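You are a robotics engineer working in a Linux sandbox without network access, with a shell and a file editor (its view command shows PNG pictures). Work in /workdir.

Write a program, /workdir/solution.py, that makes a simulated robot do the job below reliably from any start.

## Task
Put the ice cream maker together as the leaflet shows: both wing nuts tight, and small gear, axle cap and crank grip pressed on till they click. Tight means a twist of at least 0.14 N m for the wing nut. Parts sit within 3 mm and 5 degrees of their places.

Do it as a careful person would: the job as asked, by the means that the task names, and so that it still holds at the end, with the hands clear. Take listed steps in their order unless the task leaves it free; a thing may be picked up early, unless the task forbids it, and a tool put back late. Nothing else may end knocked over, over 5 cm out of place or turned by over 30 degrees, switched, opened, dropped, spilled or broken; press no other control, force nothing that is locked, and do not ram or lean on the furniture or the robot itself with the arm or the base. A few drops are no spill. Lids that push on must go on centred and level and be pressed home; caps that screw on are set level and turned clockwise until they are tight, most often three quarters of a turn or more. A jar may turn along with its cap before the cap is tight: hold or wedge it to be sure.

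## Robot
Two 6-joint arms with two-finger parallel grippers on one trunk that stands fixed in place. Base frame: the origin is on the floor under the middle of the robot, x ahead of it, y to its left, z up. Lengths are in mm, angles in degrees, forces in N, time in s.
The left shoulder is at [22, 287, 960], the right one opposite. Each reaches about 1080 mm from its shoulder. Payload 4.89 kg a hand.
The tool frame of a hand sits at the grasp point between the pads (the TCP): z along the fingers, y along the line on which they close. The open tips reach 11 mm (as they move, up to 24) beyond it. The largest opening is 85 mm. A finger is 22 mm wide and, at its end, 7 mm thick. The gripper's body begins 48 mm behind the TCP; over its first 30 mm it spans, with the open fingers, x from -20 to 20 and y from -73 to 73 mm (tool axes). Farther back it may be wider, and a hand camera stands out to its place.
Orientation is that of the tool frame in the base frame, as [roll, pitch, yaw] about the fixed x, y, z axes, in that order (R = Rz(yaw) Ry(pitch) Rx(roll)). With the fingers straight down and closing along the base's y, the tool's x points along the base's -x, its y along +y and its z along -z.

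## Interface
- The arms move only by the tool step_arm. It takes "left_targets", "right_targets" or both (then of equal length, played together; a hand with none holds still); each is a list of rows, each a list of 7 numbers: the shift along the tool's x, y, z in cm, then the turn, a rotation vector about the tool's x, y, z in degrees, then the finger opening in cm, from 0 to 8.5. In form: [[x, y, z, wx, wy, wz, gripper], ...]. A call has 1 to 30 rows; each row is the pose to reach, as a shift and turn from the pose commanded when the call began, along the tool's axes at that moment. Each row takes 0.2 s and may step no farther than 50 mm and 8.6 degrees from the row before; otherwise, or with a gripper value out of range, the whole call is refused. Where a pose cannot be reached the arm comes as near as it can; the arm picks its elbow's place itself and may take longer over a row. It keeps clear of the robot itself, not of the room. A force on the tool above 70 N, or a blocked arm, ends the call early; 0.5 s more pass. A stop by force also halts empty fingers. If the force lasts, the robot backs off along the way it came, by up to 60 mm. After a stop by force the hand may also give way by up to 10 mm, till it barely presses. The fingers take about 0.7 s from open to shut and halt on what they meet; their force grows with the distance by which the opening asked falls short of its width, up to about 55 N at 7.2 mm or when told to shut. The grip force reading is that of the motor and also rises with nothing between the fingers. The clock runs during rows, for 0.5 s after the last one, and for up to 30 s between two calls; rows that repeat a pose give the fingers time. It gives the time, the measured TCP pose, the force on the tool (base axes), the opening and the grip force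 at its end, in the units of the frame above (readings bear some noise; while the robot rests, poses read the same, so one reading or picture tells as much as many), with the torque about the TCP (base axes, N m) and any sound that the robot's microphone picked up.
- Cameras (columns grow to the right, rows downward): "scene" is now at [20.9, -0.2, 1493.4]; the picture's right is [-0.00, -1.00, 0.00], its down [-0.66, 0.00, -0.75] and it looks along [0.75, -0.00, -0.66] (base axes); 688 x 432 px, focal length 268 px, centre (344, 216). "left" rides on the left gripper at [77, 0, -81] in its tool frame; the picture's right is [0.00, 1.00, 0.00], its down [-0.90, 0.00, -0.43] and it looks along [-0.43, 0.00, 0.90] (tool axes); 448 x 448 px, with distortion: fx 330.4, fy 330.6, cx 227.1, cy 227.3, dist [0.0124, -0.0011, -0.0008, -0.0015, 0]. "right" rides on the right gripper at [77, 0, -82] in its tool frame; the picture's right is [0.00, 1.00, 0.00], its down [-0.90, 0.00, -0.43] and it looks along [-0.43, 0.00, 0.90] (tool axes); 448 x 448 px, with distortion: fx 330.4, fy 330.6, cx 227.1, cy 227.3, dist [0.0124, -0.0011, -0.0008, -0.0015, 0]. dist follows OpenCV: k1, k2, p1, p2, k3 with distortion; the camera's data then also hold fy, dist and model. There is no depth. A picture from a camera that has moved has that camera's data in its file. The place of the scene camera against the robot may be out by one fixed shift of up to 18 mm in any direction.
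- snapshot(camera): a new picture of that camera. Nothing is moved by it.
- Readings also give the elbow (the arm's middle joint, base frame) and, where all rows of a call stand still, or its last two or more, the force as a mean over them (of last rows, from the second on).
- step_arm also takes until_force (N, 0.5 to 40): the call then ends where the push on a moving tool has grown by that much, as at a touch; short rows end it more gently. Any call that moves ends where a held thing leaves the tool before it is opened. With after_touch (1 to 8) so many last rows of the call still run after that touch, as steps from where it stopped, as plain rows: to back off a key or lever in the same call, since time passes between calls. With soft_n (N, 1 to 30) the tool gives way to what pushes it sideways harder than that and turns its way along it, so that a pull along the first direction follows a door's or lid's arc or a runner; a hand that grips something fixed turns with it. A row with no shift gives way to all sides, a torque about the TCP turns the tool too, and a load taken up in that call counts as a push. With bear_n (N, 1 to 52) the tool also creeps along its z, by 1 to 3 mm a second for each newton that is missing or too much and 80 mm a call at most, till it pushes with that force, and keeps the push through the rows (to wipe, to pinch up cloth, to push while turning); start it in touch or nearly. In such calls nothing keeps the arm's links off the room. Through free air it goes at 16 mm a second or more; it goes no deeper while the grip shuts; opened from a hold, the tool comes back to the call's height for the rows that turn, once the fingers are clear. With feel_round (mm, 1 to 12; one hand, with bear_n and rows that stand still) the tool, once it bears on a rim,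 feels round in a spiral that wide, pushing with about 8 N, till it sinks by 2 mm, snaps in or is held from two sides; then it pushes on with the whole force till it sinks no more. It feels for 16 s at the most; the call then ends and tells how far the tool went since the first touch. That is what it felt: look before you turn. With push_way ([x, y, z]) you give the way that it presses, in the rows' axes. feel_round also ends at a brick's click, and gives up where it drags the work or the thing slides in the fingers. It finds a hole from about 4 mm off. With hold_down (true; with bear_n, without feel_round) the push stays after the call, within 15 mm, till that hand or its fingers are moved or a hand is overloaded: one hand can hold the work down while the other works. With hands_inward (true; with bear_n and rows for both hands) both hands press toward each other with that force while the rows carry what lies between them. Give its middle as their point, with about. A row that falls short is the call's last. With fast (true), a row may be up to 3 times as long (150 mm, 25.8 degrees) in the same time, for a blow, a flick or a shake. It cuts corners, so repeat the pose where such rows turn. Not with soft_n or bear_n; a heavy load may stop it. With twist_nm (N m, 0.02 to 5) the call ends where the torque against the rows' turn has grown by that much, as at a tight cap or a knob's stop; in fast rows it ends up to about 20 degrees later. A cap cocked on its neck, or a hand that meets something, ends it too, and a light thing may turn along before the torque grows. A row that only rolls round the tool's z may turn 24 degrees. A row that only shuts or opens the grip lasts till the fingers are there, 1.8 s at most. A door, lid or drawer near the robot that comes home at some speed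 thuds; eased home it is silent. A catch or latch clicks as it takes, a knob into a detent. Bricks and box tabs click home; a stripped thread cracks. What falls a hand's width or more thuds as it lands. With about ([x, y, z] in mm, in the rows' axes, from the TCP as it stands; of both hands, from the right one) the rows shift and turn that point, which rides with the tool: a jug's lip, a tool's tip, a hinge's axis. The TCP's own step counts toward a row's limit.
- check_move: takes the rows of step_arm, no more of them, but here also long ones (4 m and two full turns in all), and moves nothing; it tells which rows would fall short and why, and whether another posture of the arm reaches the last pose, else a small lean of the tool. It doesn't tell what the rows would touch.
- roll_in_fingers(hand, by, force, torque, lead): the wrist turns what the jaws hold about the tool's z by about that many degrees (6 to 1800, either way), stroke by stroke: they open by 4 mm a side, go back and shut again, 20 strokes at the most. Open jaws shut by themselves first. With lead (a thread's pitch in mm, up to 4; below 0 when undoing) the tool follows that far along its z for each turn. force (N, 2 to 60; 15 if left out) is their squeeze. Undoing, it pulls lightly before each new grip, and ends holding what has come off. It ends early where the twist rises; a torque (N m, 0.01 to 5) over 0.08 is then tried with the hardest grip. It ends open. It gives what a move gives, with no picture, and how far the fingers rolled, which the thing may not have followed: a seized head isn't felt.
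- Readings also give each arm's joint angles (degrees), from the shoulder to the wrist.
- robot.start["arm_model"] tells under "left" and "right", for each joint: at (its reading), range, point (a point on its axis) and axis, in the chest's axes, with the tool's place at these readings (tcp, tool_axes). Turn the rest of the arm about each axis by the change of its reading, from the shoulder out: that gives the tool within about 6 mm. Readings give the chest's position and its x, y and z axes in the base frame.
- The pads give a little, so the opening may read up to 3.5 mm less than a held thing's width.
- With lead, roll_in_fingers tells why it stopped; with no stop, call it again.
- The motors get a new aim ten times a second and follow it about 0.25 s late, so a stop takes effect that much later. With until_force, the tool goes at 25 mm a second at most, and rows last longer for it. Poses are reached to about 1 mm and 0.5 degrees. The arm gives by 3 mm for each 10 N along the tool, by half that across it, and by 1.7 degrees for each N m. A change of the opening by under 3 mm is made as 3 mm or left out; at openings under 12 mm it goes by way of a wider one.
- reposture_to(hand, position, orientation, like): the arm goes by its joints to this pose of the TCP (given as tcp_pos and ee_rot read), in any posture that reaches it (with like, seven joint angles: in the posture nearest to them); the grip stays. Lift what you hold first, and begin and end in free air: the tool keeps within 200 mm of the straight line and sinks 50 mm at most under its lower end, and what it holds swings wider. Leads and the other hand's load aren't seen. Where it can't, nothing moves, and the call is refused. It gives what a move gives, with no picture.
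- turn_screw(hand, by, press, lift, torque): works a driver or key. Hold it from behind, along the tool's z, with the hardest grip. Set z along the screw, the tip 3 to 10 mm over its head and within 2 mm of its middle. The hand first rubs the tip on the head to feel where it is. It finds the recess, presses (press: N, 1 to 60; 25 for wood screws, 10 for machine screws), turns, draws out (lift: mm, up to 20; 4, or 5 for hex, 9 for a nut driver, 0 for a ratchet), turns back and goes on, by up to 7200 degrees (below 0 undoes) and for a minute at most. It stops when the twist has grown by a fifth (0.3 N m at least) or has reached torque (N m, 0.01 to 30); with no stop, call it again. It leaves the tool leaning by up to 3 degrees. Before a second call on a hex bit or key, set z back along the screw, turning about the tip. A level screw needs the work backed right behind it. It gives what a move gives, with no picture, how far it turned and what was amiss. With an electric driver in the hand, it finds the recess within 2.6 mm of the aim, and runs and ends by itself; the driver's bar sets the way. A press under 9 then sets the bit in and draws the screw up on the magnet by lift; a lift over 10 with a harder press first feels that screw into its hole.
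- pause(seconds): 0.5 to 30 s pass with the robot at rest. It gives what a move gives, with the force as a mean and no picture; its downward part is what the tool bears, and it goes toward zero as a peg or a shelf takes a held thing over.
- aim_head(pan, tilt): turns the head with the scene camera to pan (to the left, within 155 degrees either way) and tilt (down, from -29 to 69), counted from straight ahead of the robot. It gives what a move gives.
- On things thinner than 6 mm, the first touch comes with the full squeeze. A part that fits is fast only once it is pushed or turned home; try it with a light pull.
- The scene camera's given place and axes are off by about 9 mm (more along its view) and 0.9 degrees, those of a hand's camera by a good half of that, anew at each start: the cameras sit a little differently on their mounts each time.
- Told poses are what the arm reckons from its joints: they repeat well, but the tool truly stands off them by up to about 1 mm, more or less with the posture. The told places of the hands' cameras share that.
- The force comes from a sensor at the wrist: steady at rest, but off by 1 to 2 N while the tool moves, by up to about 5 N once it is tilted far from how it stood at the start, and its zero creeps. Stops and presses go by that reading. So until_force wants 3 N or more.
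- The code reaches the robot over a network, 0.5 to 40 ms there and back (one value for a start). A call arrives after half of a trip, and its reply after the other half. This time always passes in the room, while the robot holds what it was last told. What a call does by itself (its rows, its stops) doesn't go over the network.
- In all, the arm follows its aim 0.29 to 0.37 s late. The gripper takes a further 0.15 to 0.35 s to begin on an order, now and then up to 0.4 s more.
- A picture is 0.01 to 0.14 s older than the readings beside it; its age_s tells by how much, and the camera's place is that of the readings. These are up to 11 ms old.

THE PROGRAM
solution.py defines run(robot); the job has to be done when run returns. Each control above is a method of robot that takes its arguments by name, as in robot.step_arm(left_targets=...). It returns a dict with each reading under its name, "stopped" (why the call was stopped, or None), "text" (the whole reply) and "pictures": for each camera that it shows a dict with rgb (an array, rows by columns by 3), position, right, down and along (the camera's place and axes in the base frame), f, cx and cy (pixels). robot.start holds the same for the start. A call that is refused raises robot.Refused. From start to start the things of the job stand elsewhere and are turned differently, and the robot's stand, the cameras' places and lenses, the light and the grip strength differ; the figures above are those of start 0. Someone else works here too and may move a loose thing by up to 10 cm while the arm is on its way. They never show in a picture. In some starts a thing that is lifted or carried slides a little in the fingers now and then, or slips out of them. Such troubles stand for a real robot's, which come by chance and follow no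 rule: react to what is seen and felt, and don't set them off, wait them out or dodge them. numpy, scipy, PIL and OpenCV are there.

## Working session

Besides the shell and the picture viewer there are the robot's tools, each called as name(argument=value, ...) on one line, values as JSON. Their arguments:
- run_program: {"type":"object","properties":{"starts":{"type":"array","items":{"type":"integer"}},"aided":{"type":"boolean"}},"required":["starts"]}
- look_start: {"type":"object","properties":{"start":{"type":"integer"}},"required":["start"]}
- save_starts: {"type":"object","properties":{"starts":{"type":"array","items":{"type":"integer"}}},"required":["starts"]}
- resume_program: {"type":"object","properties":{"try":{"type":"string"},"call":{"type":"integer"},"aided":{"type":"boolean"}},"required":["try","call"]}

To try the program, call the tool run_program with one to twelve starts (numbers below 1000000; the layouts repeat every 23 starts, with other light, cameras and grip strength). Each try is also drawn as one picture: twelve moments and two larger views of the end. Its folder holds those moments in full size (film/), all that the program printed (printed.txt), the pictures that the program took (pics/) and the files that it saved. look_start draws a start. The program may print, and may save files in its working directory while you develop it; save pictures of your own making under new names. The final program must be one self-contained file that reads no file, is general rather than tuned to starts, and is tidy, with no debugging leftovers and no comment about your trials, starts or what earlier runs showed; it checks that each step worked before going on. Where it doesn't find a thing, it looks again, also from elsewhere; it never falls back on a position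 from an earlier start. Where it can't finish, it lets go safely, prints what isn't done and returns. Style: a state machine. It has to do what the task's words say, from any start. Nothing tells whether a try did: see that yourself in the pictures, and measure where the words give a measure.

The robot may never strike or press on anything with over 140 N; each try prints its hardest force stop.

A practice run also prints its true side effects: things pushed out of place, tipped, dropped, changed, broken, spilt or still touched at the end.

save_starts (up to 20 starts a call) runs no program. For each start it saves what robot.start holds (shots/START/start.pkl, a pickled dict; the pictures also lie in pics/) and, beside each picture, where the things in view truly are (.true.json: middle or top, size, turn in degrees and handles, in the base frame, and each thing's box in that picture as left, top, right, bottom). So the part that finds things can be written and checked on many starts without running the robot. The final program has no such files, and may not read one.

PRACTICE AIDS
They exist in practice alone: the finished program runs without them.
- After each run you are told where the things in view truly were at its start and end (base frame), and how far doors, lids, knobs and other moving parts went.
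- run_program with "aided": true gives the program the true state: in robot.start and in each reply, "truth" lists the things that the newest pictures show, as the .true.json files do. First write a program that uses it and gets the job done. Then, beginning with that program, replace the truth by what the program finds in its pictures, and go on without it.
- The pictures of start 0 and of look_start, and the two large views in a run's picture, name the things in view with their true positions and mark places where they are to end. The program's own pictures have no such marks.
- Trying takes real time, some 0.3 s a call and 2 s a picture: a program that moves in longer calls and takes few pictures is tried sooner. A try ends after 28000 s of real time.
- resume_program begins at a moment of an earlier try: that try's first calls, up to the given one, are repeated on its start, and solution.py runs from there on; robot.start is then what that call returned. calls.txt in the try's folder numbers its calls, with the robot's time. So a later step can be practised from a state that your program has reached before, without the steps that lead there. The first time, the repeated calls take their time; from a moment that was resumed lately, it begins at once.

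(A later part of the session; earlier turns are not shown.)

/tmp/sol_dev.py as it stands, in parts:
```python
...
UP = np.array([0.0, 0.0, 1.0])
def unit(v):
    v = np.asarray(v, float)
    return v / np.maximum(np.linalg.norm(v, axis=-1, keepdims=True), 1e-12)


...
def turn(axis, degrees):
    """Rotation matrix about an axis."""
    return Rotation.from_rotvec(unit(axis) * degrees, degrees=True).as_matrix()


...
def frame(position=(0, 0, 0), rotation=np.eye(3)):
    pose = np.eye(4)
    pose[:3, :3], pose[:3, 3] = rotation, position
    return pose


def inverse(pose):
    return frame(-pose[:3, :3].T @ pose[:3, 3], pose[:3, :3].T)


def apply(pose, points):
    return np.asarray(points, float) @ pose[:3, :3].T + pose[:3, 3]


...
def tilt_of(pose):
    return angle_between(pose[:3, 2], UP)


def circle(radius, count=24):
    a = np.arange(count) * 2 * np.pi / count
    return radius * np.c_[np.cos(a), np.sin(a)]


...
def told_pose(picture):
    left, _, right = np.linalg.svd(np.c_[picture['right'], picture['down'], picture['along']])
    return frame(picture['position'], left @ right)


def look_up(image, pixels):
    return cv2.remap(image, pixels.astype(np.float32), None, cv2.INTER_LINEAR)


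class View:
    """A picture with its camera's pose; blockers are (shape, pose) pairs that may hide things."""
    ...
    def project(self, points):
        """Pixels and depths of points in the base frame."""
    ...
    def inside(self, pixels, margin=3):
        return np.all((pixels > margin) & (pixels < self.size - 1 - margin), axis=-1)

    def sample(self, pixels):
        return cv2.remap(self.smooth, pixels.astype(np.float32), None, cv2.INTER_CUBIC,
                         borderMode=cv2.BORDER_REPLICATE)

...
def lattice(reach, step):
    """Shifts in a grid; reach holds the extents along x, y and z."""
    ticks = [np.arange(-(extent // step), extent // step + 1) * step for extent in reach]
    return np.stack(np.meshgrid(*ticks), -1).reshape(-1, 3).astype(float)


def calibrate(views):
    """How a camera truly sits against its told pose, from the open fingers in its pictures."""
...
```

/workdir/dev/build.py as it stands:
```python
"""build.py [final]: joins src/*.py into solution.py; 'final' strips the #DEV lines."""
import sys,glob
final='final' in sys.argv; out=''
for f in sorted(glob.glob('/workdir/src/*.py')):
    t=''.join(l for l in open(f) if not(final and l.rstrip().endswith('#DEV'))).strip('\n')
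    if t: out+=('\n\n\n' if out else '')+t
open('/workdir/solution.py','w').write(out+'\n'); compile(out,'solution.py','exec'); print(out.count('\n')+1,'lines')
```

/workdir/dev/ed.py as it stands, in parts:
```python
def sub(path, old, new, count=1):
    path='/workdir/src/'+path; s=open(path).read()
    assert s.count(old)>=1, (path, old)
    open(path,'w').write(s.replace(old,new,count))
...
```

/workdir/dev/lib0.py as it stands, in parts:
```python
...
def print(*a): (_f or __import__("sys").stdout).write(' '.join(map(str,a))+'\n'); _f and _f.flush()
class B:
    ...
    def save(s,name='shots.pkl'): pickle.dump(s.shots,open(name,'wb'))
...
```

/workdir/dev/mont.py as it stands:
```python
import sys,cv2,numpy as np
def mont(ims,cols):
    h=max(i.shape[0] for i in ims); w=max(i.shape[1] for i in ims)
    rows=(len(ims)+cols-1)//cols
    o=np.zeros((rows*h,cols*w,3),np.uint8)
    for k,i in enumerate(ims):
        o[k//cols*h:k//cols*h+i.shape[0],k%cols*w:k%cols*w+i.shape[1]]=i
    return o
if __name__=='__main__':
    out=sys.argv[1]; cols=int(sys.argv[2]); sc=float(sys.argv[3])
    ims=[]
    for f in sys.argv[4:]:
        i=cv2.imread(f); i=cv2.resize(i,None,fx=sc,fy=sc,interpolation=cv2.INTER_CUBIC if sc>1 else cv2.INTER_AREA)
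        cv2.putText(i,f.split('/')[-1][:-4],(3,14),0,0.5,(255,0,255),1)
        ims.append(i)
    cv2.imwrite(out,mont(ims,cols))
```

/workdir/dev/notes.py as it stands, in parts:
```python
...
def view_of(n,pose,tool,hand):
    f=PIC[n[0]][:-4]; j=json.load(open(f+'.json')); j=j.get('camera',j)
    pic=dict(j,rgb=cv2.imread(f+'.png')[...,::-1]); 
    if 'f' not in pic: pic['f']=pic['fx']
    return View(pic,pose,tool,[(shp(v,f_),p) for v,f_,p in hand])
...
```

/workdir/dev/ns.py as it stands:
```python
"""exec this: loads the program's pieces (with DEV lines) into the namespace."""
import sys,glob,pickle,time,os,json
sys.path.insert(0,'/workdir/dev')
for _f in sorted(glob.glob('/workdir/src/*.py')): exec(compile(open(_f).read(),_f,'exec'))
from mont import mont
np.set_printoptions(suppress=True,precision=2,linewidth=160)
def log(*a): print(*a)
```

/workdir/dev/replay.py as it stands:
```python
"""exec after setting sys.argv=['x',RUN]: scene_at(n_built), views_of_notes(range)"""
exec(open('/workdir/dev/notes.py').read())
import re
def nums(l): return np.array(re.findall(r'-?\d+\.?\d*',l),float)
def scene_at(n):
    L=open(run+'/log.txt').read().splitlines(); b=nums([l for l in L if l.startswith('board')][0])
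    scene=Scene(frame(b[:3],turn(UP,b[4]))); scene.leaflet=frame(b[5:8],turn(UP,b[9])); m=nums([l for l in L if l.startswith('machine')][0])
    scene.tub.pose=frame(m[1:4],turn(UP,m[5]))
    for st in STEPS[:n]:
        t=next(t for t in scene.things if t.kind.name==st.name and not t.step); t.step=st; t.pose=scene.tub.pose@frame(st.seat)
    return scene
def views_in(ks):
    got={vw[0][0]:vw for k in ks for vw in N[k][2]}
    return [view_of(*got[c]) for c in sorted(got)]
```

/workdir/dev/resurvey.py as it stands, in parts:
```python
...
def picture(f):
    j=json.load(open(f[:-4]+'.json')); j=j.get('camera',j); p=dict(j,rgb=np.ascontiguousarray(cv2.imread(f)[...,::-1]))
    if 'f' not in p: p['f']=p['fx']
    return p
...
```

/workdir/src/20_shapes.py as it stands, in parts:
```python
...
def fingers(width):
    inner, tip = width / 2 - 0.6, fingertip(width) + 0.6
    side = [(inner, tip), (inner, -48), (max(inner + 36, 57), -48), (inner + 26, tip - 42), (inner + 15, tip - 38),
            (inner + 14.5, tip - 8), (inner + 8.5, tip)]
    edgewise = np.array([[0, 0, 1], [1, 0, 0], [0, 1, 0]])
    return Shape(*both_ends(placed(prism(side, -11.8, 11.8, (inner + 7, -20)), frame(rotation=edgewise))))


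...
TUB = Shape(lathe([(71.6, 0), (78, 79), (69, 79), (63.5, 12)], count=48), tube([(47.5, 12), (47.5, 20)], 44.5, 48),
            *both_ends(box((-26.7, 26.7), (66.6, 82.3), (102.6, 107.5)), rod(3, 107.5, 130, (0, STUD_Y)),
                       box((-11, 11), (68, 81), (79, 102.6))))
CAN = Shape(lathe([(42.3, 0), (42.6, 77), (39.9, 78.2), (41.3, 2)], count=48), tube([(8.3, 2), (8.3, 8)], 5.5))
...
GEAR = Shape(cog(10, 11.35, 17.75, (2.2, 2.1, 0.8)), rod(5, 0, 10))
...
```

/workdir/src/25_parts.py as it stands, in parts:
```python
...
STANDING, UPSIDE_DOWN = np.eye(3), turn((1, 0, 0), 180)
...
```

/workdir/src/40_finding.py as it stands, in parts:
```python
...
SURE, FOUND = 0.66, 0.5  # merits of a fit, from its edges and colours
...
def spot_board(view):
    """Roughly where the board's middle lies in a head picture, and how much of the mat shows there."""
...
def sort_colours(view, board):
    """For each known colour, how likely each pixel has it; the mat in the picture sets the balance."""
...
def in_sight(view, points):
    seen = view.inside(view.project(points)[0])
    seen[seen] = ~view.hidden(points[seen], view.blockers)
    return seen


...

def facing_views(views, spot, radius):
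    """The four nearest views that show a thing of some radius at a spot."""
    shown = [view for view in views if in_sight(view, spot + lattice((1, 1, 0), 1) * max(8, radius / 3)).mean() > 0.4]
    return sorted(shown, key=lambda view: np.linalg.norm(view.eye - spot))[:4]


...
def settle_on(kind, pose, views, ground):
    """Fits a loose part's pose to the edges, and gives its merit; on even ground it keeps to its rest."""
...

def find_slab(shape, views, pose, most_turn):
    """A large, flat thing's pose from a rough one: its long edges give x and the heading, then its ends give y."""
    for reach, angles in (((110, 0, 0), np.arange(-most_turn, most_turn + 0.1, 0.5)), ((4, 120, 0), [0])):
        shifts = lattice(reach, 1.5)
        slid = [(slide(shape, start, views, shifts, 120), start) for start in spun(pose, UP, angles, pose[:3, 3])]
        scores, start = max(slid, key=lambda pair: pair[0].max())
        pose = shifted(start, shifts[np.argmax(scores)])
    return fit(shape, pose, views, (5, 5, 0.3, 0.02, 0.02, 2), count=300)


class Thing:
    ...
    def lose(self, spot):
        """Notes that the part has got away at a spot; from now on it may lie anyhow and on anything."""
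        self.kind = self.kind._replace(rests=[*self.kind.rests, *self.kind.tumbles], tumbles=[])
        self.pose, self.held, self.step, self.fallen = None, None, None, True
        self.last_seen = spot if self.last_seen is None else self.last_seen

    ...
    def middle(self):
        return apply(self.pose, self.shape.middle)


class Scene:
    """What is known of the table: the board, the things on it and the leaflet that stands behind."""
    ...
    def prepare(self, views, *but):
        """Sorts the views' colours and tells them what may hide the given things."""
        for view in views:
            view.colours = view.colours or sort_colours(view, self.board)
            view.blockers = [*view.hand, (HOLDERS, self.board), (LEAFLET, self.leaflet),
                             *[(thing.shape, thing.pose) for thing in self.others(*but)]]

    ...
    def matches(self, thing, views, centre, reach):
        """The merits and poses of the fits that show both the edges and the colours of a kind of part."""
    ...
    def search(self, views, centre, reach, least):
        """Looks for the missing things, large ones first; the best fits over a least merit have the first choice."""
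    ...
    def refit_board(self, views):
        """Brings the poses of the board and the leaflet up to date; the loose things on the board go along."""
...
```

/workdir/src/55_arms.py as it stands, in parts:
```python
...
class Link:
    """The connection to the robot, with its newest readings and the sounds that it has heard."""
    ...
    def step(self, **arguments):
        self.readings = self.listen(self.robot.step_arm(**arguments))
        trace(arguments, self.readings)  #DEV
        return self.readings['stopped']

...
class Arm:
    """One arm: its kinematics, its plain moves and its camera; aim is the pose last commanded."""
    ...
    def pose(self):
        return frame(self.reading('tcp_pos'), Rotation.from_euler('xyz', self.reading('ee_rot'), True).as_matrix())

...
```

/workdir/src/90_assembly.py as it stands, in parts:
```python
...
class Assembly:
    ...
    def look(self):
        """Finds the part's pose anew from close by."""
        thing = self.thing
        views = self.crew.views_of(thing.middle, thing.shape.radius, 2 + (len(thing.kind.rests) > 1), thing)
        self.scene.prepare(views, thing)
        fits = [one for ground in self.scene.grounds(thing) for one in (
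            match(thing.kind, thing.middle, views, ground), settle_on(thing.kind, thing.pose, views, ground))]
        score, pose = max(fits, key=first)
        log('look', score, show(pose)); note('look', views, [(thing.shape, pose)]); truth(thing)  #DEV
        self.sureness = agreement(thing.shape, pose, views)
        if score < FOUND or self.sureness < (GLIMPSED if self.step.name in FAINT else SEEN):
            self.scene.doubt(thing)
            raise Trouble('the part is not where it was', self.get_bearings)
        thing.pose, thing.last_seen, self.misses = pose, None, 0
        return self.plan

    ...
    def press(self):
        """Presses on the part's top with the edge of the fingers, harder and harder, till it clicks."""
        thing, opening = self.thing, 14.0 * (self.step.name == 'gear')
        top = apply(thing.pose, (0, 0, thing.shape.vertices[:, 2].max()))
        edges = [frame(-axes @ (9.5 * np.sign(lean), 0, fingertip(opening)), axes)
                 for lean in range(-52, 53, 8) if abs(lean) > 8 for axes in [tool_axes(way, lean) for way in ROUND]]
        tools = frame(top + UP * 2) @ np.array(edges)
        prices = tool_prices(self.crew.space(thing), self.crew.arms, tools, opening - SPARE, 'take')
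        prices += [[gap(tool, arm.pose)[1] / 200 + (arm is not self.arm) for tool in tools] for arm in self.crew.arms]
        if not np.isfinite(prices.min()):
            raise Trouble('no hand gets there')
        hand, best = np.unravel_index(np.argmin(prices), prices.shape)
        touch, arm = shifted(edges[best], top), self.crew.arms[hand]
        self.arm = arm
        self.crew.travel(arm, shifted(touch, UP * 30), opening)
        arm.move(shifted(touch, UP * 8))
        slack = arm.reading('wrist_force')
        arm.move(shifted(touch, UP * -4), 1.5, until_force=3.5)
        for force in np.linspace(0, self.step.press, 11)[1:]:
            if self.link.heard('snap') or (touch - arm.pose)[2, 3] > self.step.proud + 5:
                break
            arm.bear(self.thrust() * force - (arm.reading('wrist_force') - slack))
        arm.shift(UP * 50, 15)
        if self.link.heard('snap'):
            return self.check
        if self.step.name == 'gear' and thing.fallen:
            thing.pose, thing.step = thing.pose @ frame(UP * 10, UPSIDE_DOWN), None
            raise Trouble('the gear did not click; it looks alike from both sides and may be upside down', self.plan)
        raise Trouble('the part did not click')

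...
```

View /tmp/p.png

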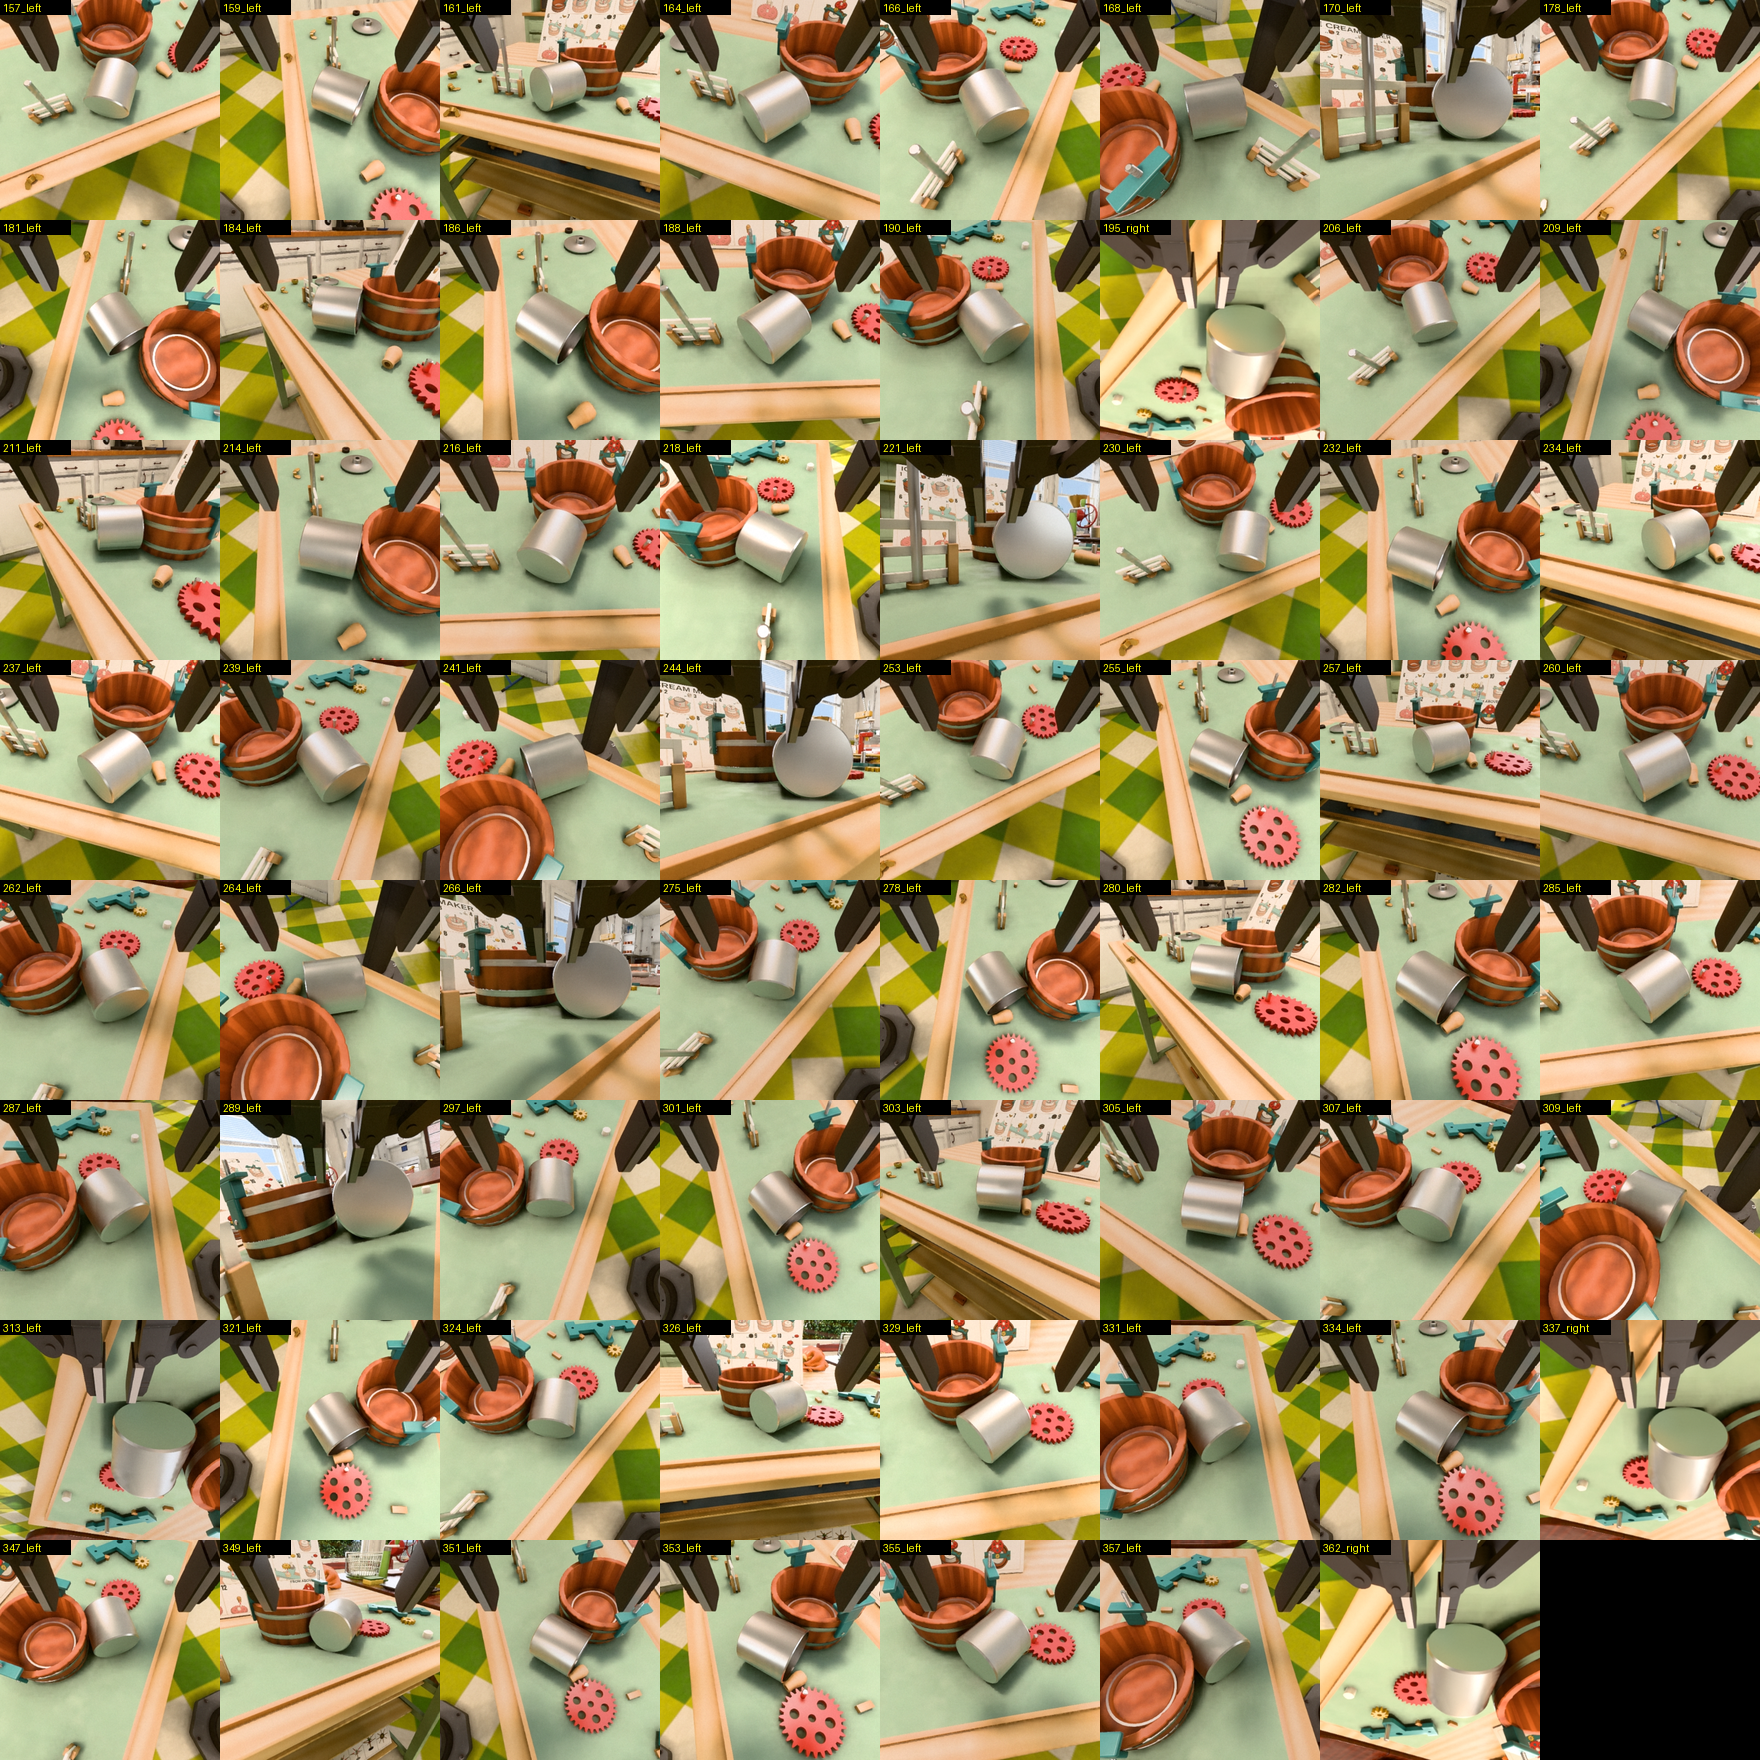

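```bash
cd /workdir && cat > dev/clean.py <<'EOF'
"""exec: views from a clean run's pictures. load(RUN) -> (scene, {number: view})"""
exec(open('/workdir/dev/ns.py').read())
def load(name):
    run=sorted(glob.glob('/workdir/runs/%s*'%name))[-1]; st=pickle.load(open('/workdir/shots/0/start.pkl','rb'))
    class R: start=st
    L=Link(R); arms={h:Arm(L,h) for h in('left','right')}; V={}
    for f in sorted(glob.glob(run+'/pics/*.png')):
        n,h=os.path.basename(f)[:-4].split('_')
        if int(n)==0 or h=='scene': continue
        pic=dict(json.load(open(f[:-4]+'.json')),rgb=cv2.imread(f)[...,::-1],hand=h); tool=told_pose(pic)@inverse(arms[h].mount)
        V[int(n)]=View(pic,told_pose(pic),tool,[(fingers(85),tool)])
    for h in arms:
        own=[V[n] for n in sorted(V) if V[n].picture['hand']==h]; c=calibrate(own[:7])
        for v in own: v.pose=v.pose@c
    pic=dict(json.load(open(run+'/pics/000_scene.json')),rgb=cv2.imread(run+'/pics/000_scene.png')[...,::-1])
    scene=Scene(frame(spot_board(View(pic,told_pose(pic)))[0])); first14=[V[n] for n in sorted(V)[:14]]
    scene.refit_board(first14); scene.search(first14,scene.board[:3,3],(300,480),FOUND)
    return scene,V
EOF
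cat > /tmp/a.py <<'EOF'
exec(open('/workdir/dev/clean.py').read())
scene,V=load('037_start275'); can=scene.things[1]; can.lose(can.middle)
groups=[((81,83,86,89,91,93,95),(980,345)),((123,125,128),(980,345)),((142,144,147),(720,160)),((157,159,161),(720,150)),((164,166,168),(720,150)),((186,188,190),(720,150)),((214,216,218),(730,130)),((237,239,241),(730,100)),((260,262,264),(730,80)),((282,285,287),(740,60)),((305,307,309),(740,40)),((329,331,334),(750,30)),((353,355,357),(750,20))]
out=[]
for ns,xy in groups:
    views=[V[n] for n in ns]; can.pose=None; scene.prepare(views)
    off=max(scene.matches(can,views,np.array([*xy,759.]),(90,90)),key=first); pose=off[1]
    fl=settle_on(can.kind,pose@frame(UP*78,UPSIDE_DOWN),views,scene.ground)
    print('=>',ns,'%.2f flipped %.2f'%(off[0],fl[0]),apply(pose,CAN.middle).round(),'mouth way',pose[:3,2].round(2))
    out.append((ns,pose))
pickle.dump((out,{n:(v.picture,v.pose,v.tool) for n,v in V.items()},scene.board,scene.tub.pose),open('/tmp/can275.pkl','wb'))
EOF
python3 /tmp/a.py | grep "=>\|board\|calib"; grep -l "^plan.*tilt 9[0-9.]* \|^plan.*tilt 8[0-9.]* " runs/03*/log.txt | while read f; do n=$(grep -A1 "== plan cream can" $f | grep -c "tilt [89][0-9]"); [ $n -gt 0 ] && echo $f $n; done
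```

```text
calibrate [ 4.4 -3.5 -1. ] [-0.24  0.48 -0.47] [0.79 0.79 0.79 0.79 0.79 0.79 0.79 0.79 0.79 0.79 0.79 0.79 0.79 0.79 0.79]
calibrate [-2.  -0.3 -6.2] [-0.33  0.08  0.04] [0.38 0.38 0.38 0.74 0.74 0.74 0.74 0.74 0.74 0.74 0.74 0.74 0.74 0.74 0.74]
board [790.8 100.2 759.1] tilt 0.0 yaw 0.0 leaflet [1017.7  112.9  750.3] tilt 0.0 yaw -3.1 0.4477890753284196
runs/035_start246/log.txt 1
runs/035_start249/log.txt 3
runs/035_start257/log.txt 5Traceback (most recent call last):
  File "/tmp/a.py", line 7, in <module>
    off=max(scene.matches(can,views,np.array([*xy,759.]),(90,90)),key=first); pose=off[1]
  File "/workdir/src/40_finding.py", line 278, in matches
    if thing.fallen: log('  offer', kind.name, score, edges, spot.round(), show(pose)); note('offer', facing, [(kind.shape, pose)])  #DEV
                                                                                        ~~~~^^^^^^^^^^^^^^^^^^^^^^^^^^^^^^^^^^^^^^^
  File "/workdir/src/05_dev.py", line 5, in note
    def note(tag, views, items): NOTES.append((len(LOG), tag, [(v.picture.get('n'), v.pose, v.tool, [(s.vertices.astype('f4'), s.faces.astype('i2'), p) for s, p in v.hand]) for v in views], [(s.vertices.astype('f4'), s.faces.astype('i2'), p) for s, p in items])); LOG[-1] += ' #%d' % (len(NOTES) - 1)  #DEV
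                                                                                                                                                                                                                                                                        ~~~^^^^
IndexError: list index out of range
```

```bash
cd /workdir && echo "def note(*a): pass" >> dev/clean.py && python3 /tmp/a.py | grep "=>"
```

```text
=> (81, 83, 86, 89, 91, 93, 95) 1.08 flipped 0.76 [990. 336. 792.] mouth way [-0.78 -0.63  0.01]
=> (123, 125, 128) 0.89 flipped 0.86 [990. 336. 792.] mouth way [-0.78 -0.63  0.01]
=> (142, 144, 147) 0.92 flipped 0.85 [698. 158. 802.] mouth way [-0.89  0.46  0.  ]
=> (157, 159, 161) 1.09 flipped 0.99 [713. 153. 802.] mouth way [-0.78  0.62  0.  ]
=> (164, 166, 168) 0.95 flipped 0.78 [713. 153. 801.] mouth way [-0.79  0.62  0.01]
=> (186, 188, 190) 0.92 flipped 0.86 [721. 143. 801.] mouth way [-0.64  0.76  0.  ]
=> (214, 216, 218) 0.97 flipped 0.88 [733. 142. 801.] mouth way [-0.91  0.42  0.01]
=> (237, 239, 241) 0.99 flipped 0.85 [703.  96. 802.] mouth way [-0.82  0.57  0.  ]
=> (260, 262, 264) 0.90 flipped 0.78 [712.  85. 801.] mouth way [-0.69  0.72  0.01]
=> (282, 285, 287) 0.95 flipped 0.86 [717.  74. 801.] mouth way [-0.56  0.83  0.01]
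=> (305, 307, 309) 0.98 flipped 0.89 [725.  61. 801.] mouth way [-0.36  0.93  0.01]
=> (329, 331, 334) 0.99 flipped 0.86 [733.  48. 801.] mouth way [-0.56  0.83  0.01]
=> (353, 355, 357) 0.94 flipped 0.85 [743.  33. 801.] mouth way [-0.63  0.77  0.01]
```

```bash
cd /workdir && cat > /tmp/b.py <<'EOF'
exec(open('/workdir/dev/ns.py').read())
out,P,board,tub=pickle.load(open('/tmp/can275.pkl','rb'))
def ends(pose,v,tag):
    disc=np.vstack([circle(r,12) for r in (8,18,28)]); L=np.log(v.smooth.mean(axis=2)+8)
    mat=v.project(apply(board,lattice((130,400,0),10)))[0]; mat=np.median(look_up(L,mat[None])[0,v.inside(mat)])
    for name,z,s in (('mouth',78,1),('bottom',0,-1)):
        pts=apply(pose,np.c_[disc,np.full(len(disc),z)]); c=s*pose[:3,2]@unit(v.eye-pts.mean(0)); ok=in_sight(v,pts)
        if c>0.1 and ok.mean()>.4:
            px=v.project(pts[ok])[0][None]; val=look_up(L,px)[0]
            print(tag,name,'cos %.2f seen %.2f'%(c,ok.mean()),'vs mat %.2f'%(np.mean(val)-mat),'sd %.2f'%val.std(),'dark %.2f'%(look_up(v.colours['dark'],px).mean()/255))
for k,(ns,pose) in enumerate(out):
    if k>=2: pose=pose@frame(UP*78,UPSIDE_DOWN)
    for n in ns:
        v=View(*P[n],[(fingers(85),P[n][2])]); v.colours=sort_colours(v,board); v.blockers.append((TUB,tub))
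        if k<7: ends(pose,v,'275/%d'%n)
for r in ('035_start246','035_start249','035_start257'):
    sys.argv=['x',r]; exec(open('/workdir/dev/replay.py').read().replace("open('/workdir/dev/notes.py').read()","open('/workdir/dev/notes.py').read().replace(\"exec(open('/workdir/dev/ns.py').read())\",'')")); sc=scene_at(0) if 'machine' in open(run+'/log.txt').read() else None
    b=nums([l for l in open(run+'/log.txt') if l.startswith('board')][0]); board=frame(b[:3],turn(UP,b[4]))
    for k,(_,tag,views,items) in enumerate(N):
        if tag=='look' and len(items[0][0])==len(CAN.vertices) and abs(items[0][2][2,2])<.4:
            for vw in views:
                v=view_of(*vw); v.colours=sort_colours(v,board); ends(items[0][2],v,'%s #%d c%d believed'%(r[-3:],k,vw[0][0]))
EOF
python3 /tmp/b.py
```

```text
275/81 mouth cos 0.69 seen 1.00 vs mat -0.95 sd 0.25 dark 0.67
275/83 mouth cos 0.69 seen 0.61 vs mat -0.99 sd 0.39 dark 0.53
275/91 mouth cos 0.48 seen 1.00 vs mat -0.72 sd 0.18 dark 0.74
275/93 mouth cos 0.69 seen 0.69 vs mat -1.14 sd 0.22 dark 0.72
275/95 mouth cos 0.60 seen 1.00 vs mat -0.93 sd 0.18 dark 0.77
275/125 mouth cos 0.62 seen 1.00 vs mat -1.47 sd 0.30 dark 0.33
275/142 bottom cos 0.11 seen 1.00 vs mat -0.23 sd 0.11 dark 0.23
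275/144 bottom cos 0.44 seen 1.00 vs mat -0.15 sd 0.07 dark 0.14
275/157 bottom cos 0.36 seen 1.00 vs mat -0.21 sd 0.03 dark 0.08
275/161 bottom cos 0.46 seen 1.00 vs mat -0.22 sd 0.02 dark 0.02
275/164 bottom cos 0.19 seen 1.00 vs mat -0.23 sd 0.06 dark 0.00
275/166 bottom cos 0.39 seen 1.00 vs mat -0.46 sd 0.10 dark 0.35
275/186 mouth cos 0.18 seen 1.00 vs mat -0.73 sd 0.38 dark 0.66
275/188 bottom cos 0.26 seen 1.00 vs mat -0.21 sd 0.02 dark 0.00
275/190 bottom cos 0.34 seen 1.00 vs mat -0.53 sd 0.08 dark 0.24
275/216 bottom cos 0.41 seen 1.00 vs mat -0.27 sd 0.05 dark 0.00
275/218 bottom cos 0.15 seen 1.00 vs mat -0.51 sd 0.14 dark 0.09
246 #24 c127 believed mouth cos 0.21 seen 1.00 vs mat -0.49 sd 0.47 dark 0.33
246 #24 c129 believed mouth cos 0.50 seen 1.00 vs mat -1.30 sd 0.34 dark 0.59
249 #14 c85 believed mouth cos 0.35 seen 1.00 vs mat 0.01 sd 0.03 dark 0.00
249 #14 c87 believed mouth cos 0.38 seen 1.00 vs mat 0.38 sd 0.03 dark 0.00
249 #32 c175 believed bottom cos 0.12 seen 1.00 vs mat 0.25 sd 0.57 dark 0.31
249 #32 c177 believed mouth cos 0.26 seen 1.00 vs mat -0.52 sd 0.09 dark 0.07
249 #38 c195 believed mouth cos 0.38 seen 1.00 vs mat -0.58 sd 0.17 dark 0.11
249 #38 c199 believed mouth cos 0.25 seen 1.00 vs mat -0.11 sd 0.18 dark 0.13
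249 #44 c218 believed bottom cos 0.58 seen 1.00 vs mat 1.10 sd 0.11 dark 0.01
249 #44 c220 believed mouth cos 0.21 seen 1.00 vs mat 0.15 sd 0.37 dark 0.40
257 #24 c122 believed bottom cos 0.44 seen 1.00 vs mat -0.99 sd 0.40 dark 0.79
257 #24 c126 believed mouth cos 0.45 seen 1.00 vs mat -0.40 sd 0.05 dark 0.00
257 #26 c135 believed bottom cos 0.26 seen 1.00 vs mat -0.45 sd 0.51 dark 0.69
257 #26 c137 believed mouth cos 0.18 seen 1.00 vs mat -0.32 sd 0.06 dark 0.01
257 #26 c139 believed mouth cos 0.47 seen 1.00 vs mat -0.45 sd 0.04 dark 0.01
257 #28 c149 believed bottom cos 0.29 seen 1.00 vs mat -0.53 sd 0.49 dark 0.72
257 #28 c151 believed mouth cos 0.15 seen 1.00 vs mat -0.34 sd 0.07 dark 0.03
257 #28 c153 believed mouth cos 0.44 seen 1.00 vs mat -0.57 sd 0.03 dark 0.02
257 #30 c162 believed bottom cos 0.30 seen 1.00 vs mat -0.61 sd 0.50 dark 0.74
257 #30 c164 believed mouth cos 0.12 seen 1.00 vs mat -0.31 sd 0.08 dark 0.00
257 #30 c166 believed mouth cos 0.48 seen 1.00 vs mat -0.49 sd 0.05 dark 0.01
257 #32 c175 believed bottom cos 0.32 seen 1.00 vs mat -0.67 sd 0.50 dark 0.72
257 #32 c179 believed mouth cos 0.44 seen 1.00 vs mat -0.60 sd 0.03 dark 0.03
```

```bash
cd /workdir && python3 - <<'EOF'
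exec(open('dev/ed.py').read())
sub('40_finding.py', '''def find_slab(''', '''def mouth_signs(pose, views):
    """Over 0 if a lying can points as a pose says: its mouth looks dark and uneven, its bottom smooth."""
    disc, signs = np.vstack([circle(radius, 12) for radius in (8, 18, 28)]), 0
    for view, way in itertools.product(views, (1, -1)):
        points = apply(pose, np.c_[disc, np.full(len(disc), CAN.middle[2] * (1 + way))])
        facing, seen = way * pose[:3, 2] @ unit(view.eye - points.mean(axis=0)), in_sight(view, points)
        if facing > 0.1 and seen.mean() > 0.4:
            pixels = view.project(points[seen])[0][None]
            unevenness = np.log(view.sample(pixels).mean(axis=-1).clip(0) + 8).std()
            signs += way * facing * (look_up(view.colours['dark'], pixels).mean() / 255 + unevenness - 0.55)
    return signs


def find_slab(''')
sub('90_assembly.py', '''        thing.pose, thing.last_seen, self.misses = pose, None, 0
''', '''        if self.step.name == 'can' and tilt_of(pose) > 60 and mouth_signs(pose, views) < 0:
            pose = turned_over(thing.shape, pose)
            log('turned over', mouth_signs(pose, views))  #DEV
        thing.pose, thing.last_seen, self.misses = pose, None, 0
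''')
sub('90_assembly.py', "thing.pose @ frame(UP * 10, UPSIDE_DOWN), None", "turned_over(thing.shape, thing.pose), None")
sub('40_finding.py', '''def facing_views(''', '''def turned_over(shape, pose):
    return pose @ frame(2 * shape.middle, UPSIDE_DOWN)


def facing_views(''')
EOF
cat > /tmp/b.py <<'EOF'
exec(open('/workdir/dev/ns.py').read())
print(CAN.middle,GEAR.middle)
out,P,board,tub=pickle.load(open('/tmp/can275.pkl','rb')); res=[]
for k,(ns,pose) in enumerate(out):
    vs=[View(*P[n],[(fingers(85),P[n][2])]) for n in ns]
    for v in vs: v.colours=sort_colours(v,board); v.blockers.append((TUB,tub))
    res.append(mouth_signs(pose,vs))
print('275',np.round(res,2))
for r in ('035_start246','035_start249','035_start257'):
    sys.argv=['x',r]; exec(open('/workdir/dev/replay.py').read().replace("open('/workdir/dev/notes.py').read()","open('/workdir/dev/notes.py').read().replace(\"exec(open('/workdir/dev/ns.py').read())\",'')"))
    b=nums([l for l in open(run+'/log.txt') if l.startswith('board')][0]); board=frame(b[:3],turn(UP,b[4])); res=[]
    for k,(_,tag,views,items) in enumerate(N):
        if tag=='look' and len(items[0][0])==len(CAN.vertices) and abs(items[0][2][2,2])<.4:
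            vs=[view_of(*vw) for vw in views]
            for v in vs: v.colours=sort_colours(v,board)
            res.append((k,round(mouth_signs(items[0][2],vs),2)))
    print(r,res)
EOF
python3 /tmp/b.py; awk '{d=$2-p; p=$2; if($3=="s"&&$4=="snapshot") printf "[%s@%s] ", $1,$2}' runs/037_start279/calls.txt | cut -c1-900; ls runs/037_start279/pics/*.png | xargs -n1 basename | tr '\n' ' ' | cut -c1-1000
```

```text
[ 0.   0.  39.1] [0. 0. 5.]
275 [ 1.19  0.05 -0.17 -0.39 -0.13 -0.3  -0.25 -0.17 -0.17 -0.33 -0.24 -0.34 -0.32]
035_start246 [(24, np.float64(0.24))]
035_start249 [(14, np.float64(-0.38)), (32, np.float64(-0.14)), (38, np.float64(-0.16)), (44, np.float64(0.29))]
035_start257 [(24, np.float64(-0.5)), (26, np.float64(-0.49)), (28, np.float64(-0.47)), (30, np.float64(-0.5)), (32, np.float64(-0.44))]
[3@4.6] [5@7.0] [7@9.6] [9@11.6] [11@14.0] [13@17.6] [15@20.0] [18@27.2] [20@29.5] [22@32.1] [24@34.1] [26@36.5] [28@40.0] [30@42.4] [33@78.6] [35@82.0] [37@84.8] [43@95.5] [45@101.3] [50@111.3] [52@114.3] [54@116.9] [56@120.3] [59@130.4] [67@143.0] [69@145.9] [75@161.9] [77@165.3] [80@172.9] [82@176.2] [84@179.1] [91@191.2] [97@206.6] [99@209.6] [102@217.1] [104@220.5] [107@229.4] [114@241.5] [120@254.3] [122@257.3] [125@265.1] [127@268.4] [130@274.6] [134@301.7] [145@323.3] [147@326.6] [149@330.0] [151@335.8] [157@349.2] [164@362.0] [166@365.0] [174@386.1] [346@635.3] [348@638.6] [350@642.0] [353@653.9] [359@665.2] [362@668.0] [369@679.9] [371@682.9] [378@705.4] [418@821.8] [420@824.7] [423@831.8] [425@835.1] [428@841.3] [430@853.4] [441@873.1] [443@876.5] [446@882.7] [448@887.2] [454@901.1] [461@915.7] [463@918.6] [466@923.1] [468@926.4] [470@929.8] [473@937.8] [479@949.2] [487@966.0]
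000_left.png 000_right.png 000_scene.png 003_left.png 006_left.png 008_left.png 010_left.png 013_left.png 015_left.png 018_left.png 022_right.png 024_right.png 026_right.png 029_right.png 031_right.png 034_right.png 036_right.png 040_left.png 043_left.png 045_left.png 053_left.png 056_left.png 062_left.png 065_left.png 067_left.png 069_left.png 073_right.png 083_right.png 085_right.png 093_right.png 095_right.png 099_left.png 101_left.png 103_left.png 111_left.png 118_left.png 121_left.png 124_right.png 126_right.png 130_right.png 138_right.png 145_right.png 147_right.png 150_left.png 153_left.png 156_left.png 161_left.png 173_left.png 175_left.png 178_left.png 180_left.png 187_left.png 194_left.png 196_left.png 205_left.png 387_left.png 389_left.png 391_left.png 394_right.png 401_right.png 404_right.png 411_right.png 413_right.png 421_right.png 464_right.png 466_right.png 469_left.png 471_left.png 474_left.png 476_left.png 488_left.png 490_left.png 493_left.png 495_left.png 501_left.p
```

```bash
cd /workdir && python3 - <<'EOF'
import glob,os
from PIL import Image, ImageDraw
num=lambda p:int(os.path.basename(p).split('_')[0])
a=[p for p in sorted(glob.glob('runs/037_start274/pics/*.png'),key=num) if 66<=num(p)<=125][:12]
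b=[p for p in sorted(glob.glob('runs/037_start279/pics/*.png'),key=num) if 187<=num(p)<=391]
S=290; ps=a+b; im=Image.new('RGB',(S*6,S*((len(ps)+5)//6)))
for k,p in enumerate(ps):
    t=Image.open(p).convert('RGB').rotate(180).resize((S,S),Image.LANCZOS); d=ImageDraw.Draw(t); d.rectangle((0,0,95,14),fill='black'); d.text((3,2),p[14:17]+' '+os.path.basename(p)[:-4],fill='yellow'); im.paste(t,(k%6*S,k//6*S))
im.save('/tmp/p.png')
EOF
sed -n 175,346p runs/037_start279/calls.txt | awk '{printf "%.1f ", $2-p; p=$2}'
```

```text
387.2 2.0 2.1 3.1 3.5 2.9 3.3 2.8 3.5 3.0 3.5 2.8 3.4 3.1 3.8 3.2 3.2 2.8 3.7 1.2 1.1 1.3 1.2 1.0 1.0 1.1 2.8 1.9 1.3 1.0 1.0 1.1 1.0 1.0 1.1 1.1 1.0 1.2 1.0 1.0 1.1 1.0 1.0 1.2 1.0 1.1 1.0 1.1 1.1 1.2 1.0 1.2 1.0 1.0 1.1 1.0 1.9 1.0 1.1 1.0 1.2 3.8 1.9 1.1 1.0 1.0 1.1 1.0 1.1 1.0 1.0 1.0 1.1 1.8 1.0 1.0 1.2 1.1 1.0 1.0 1.1 1.0 1.3 1.0 1.1 1.0 1.0 1.1 1.0 1.0 1.1 1.0 2.3 3.9 1.7 1.0 1.1 1.3 1.1 1.0 1.0 1.1 3.1 1.0 1.1 1.0 1.1 1.0 1.0 1.1 1.4 1.0 1.0 1.1 1.0 1.0 1.1 1.0 1.5 1.0 1.1 1.0 1.0 1.1 1.0 1.9 3.9 1.6 1.1 1.0 1.1 1.0 1.0 1.1 2.0 1.0 1.0 1.0 1.1 1.0 1.0 1.3 1.2 2.1 1.2 1.1 1.2 1.0 1.1 1.0 1.1 1.0 1.0 1.1 1.0 1.0 1.1 1.0 1.0 1.1 1.1 1.0 1.4 1.1 2.5 1.4 1.5 1.8 4.2 2.5 2.7 0.0 
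```

View /tmp/p.png

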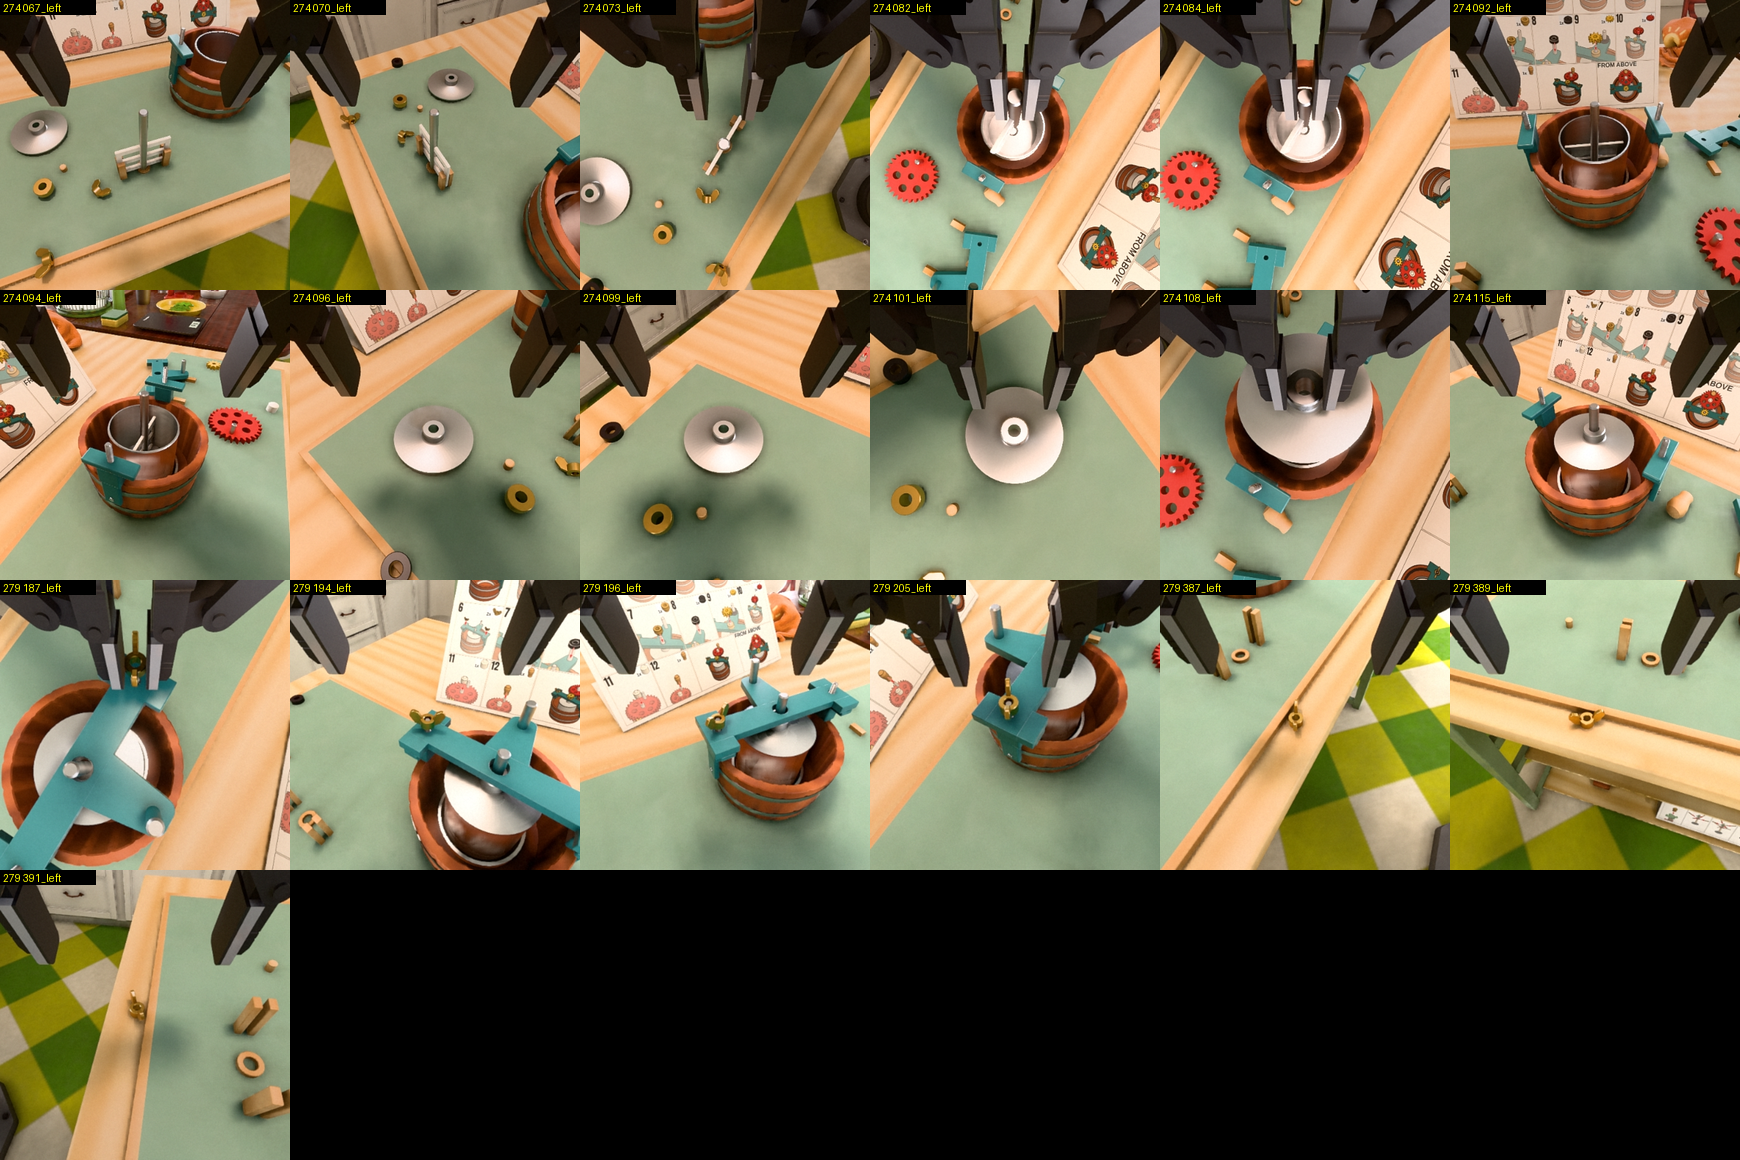

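```bash
cd /workdir && python3 dev/build.py && (python3 dev/dry.py 5 | grep -v "^The\|^Setback" | cut -c1-200 | tail -3)
```

```text
2095 lines
5 time 797.2 calls 428 cpu 32 hops 14 []
```

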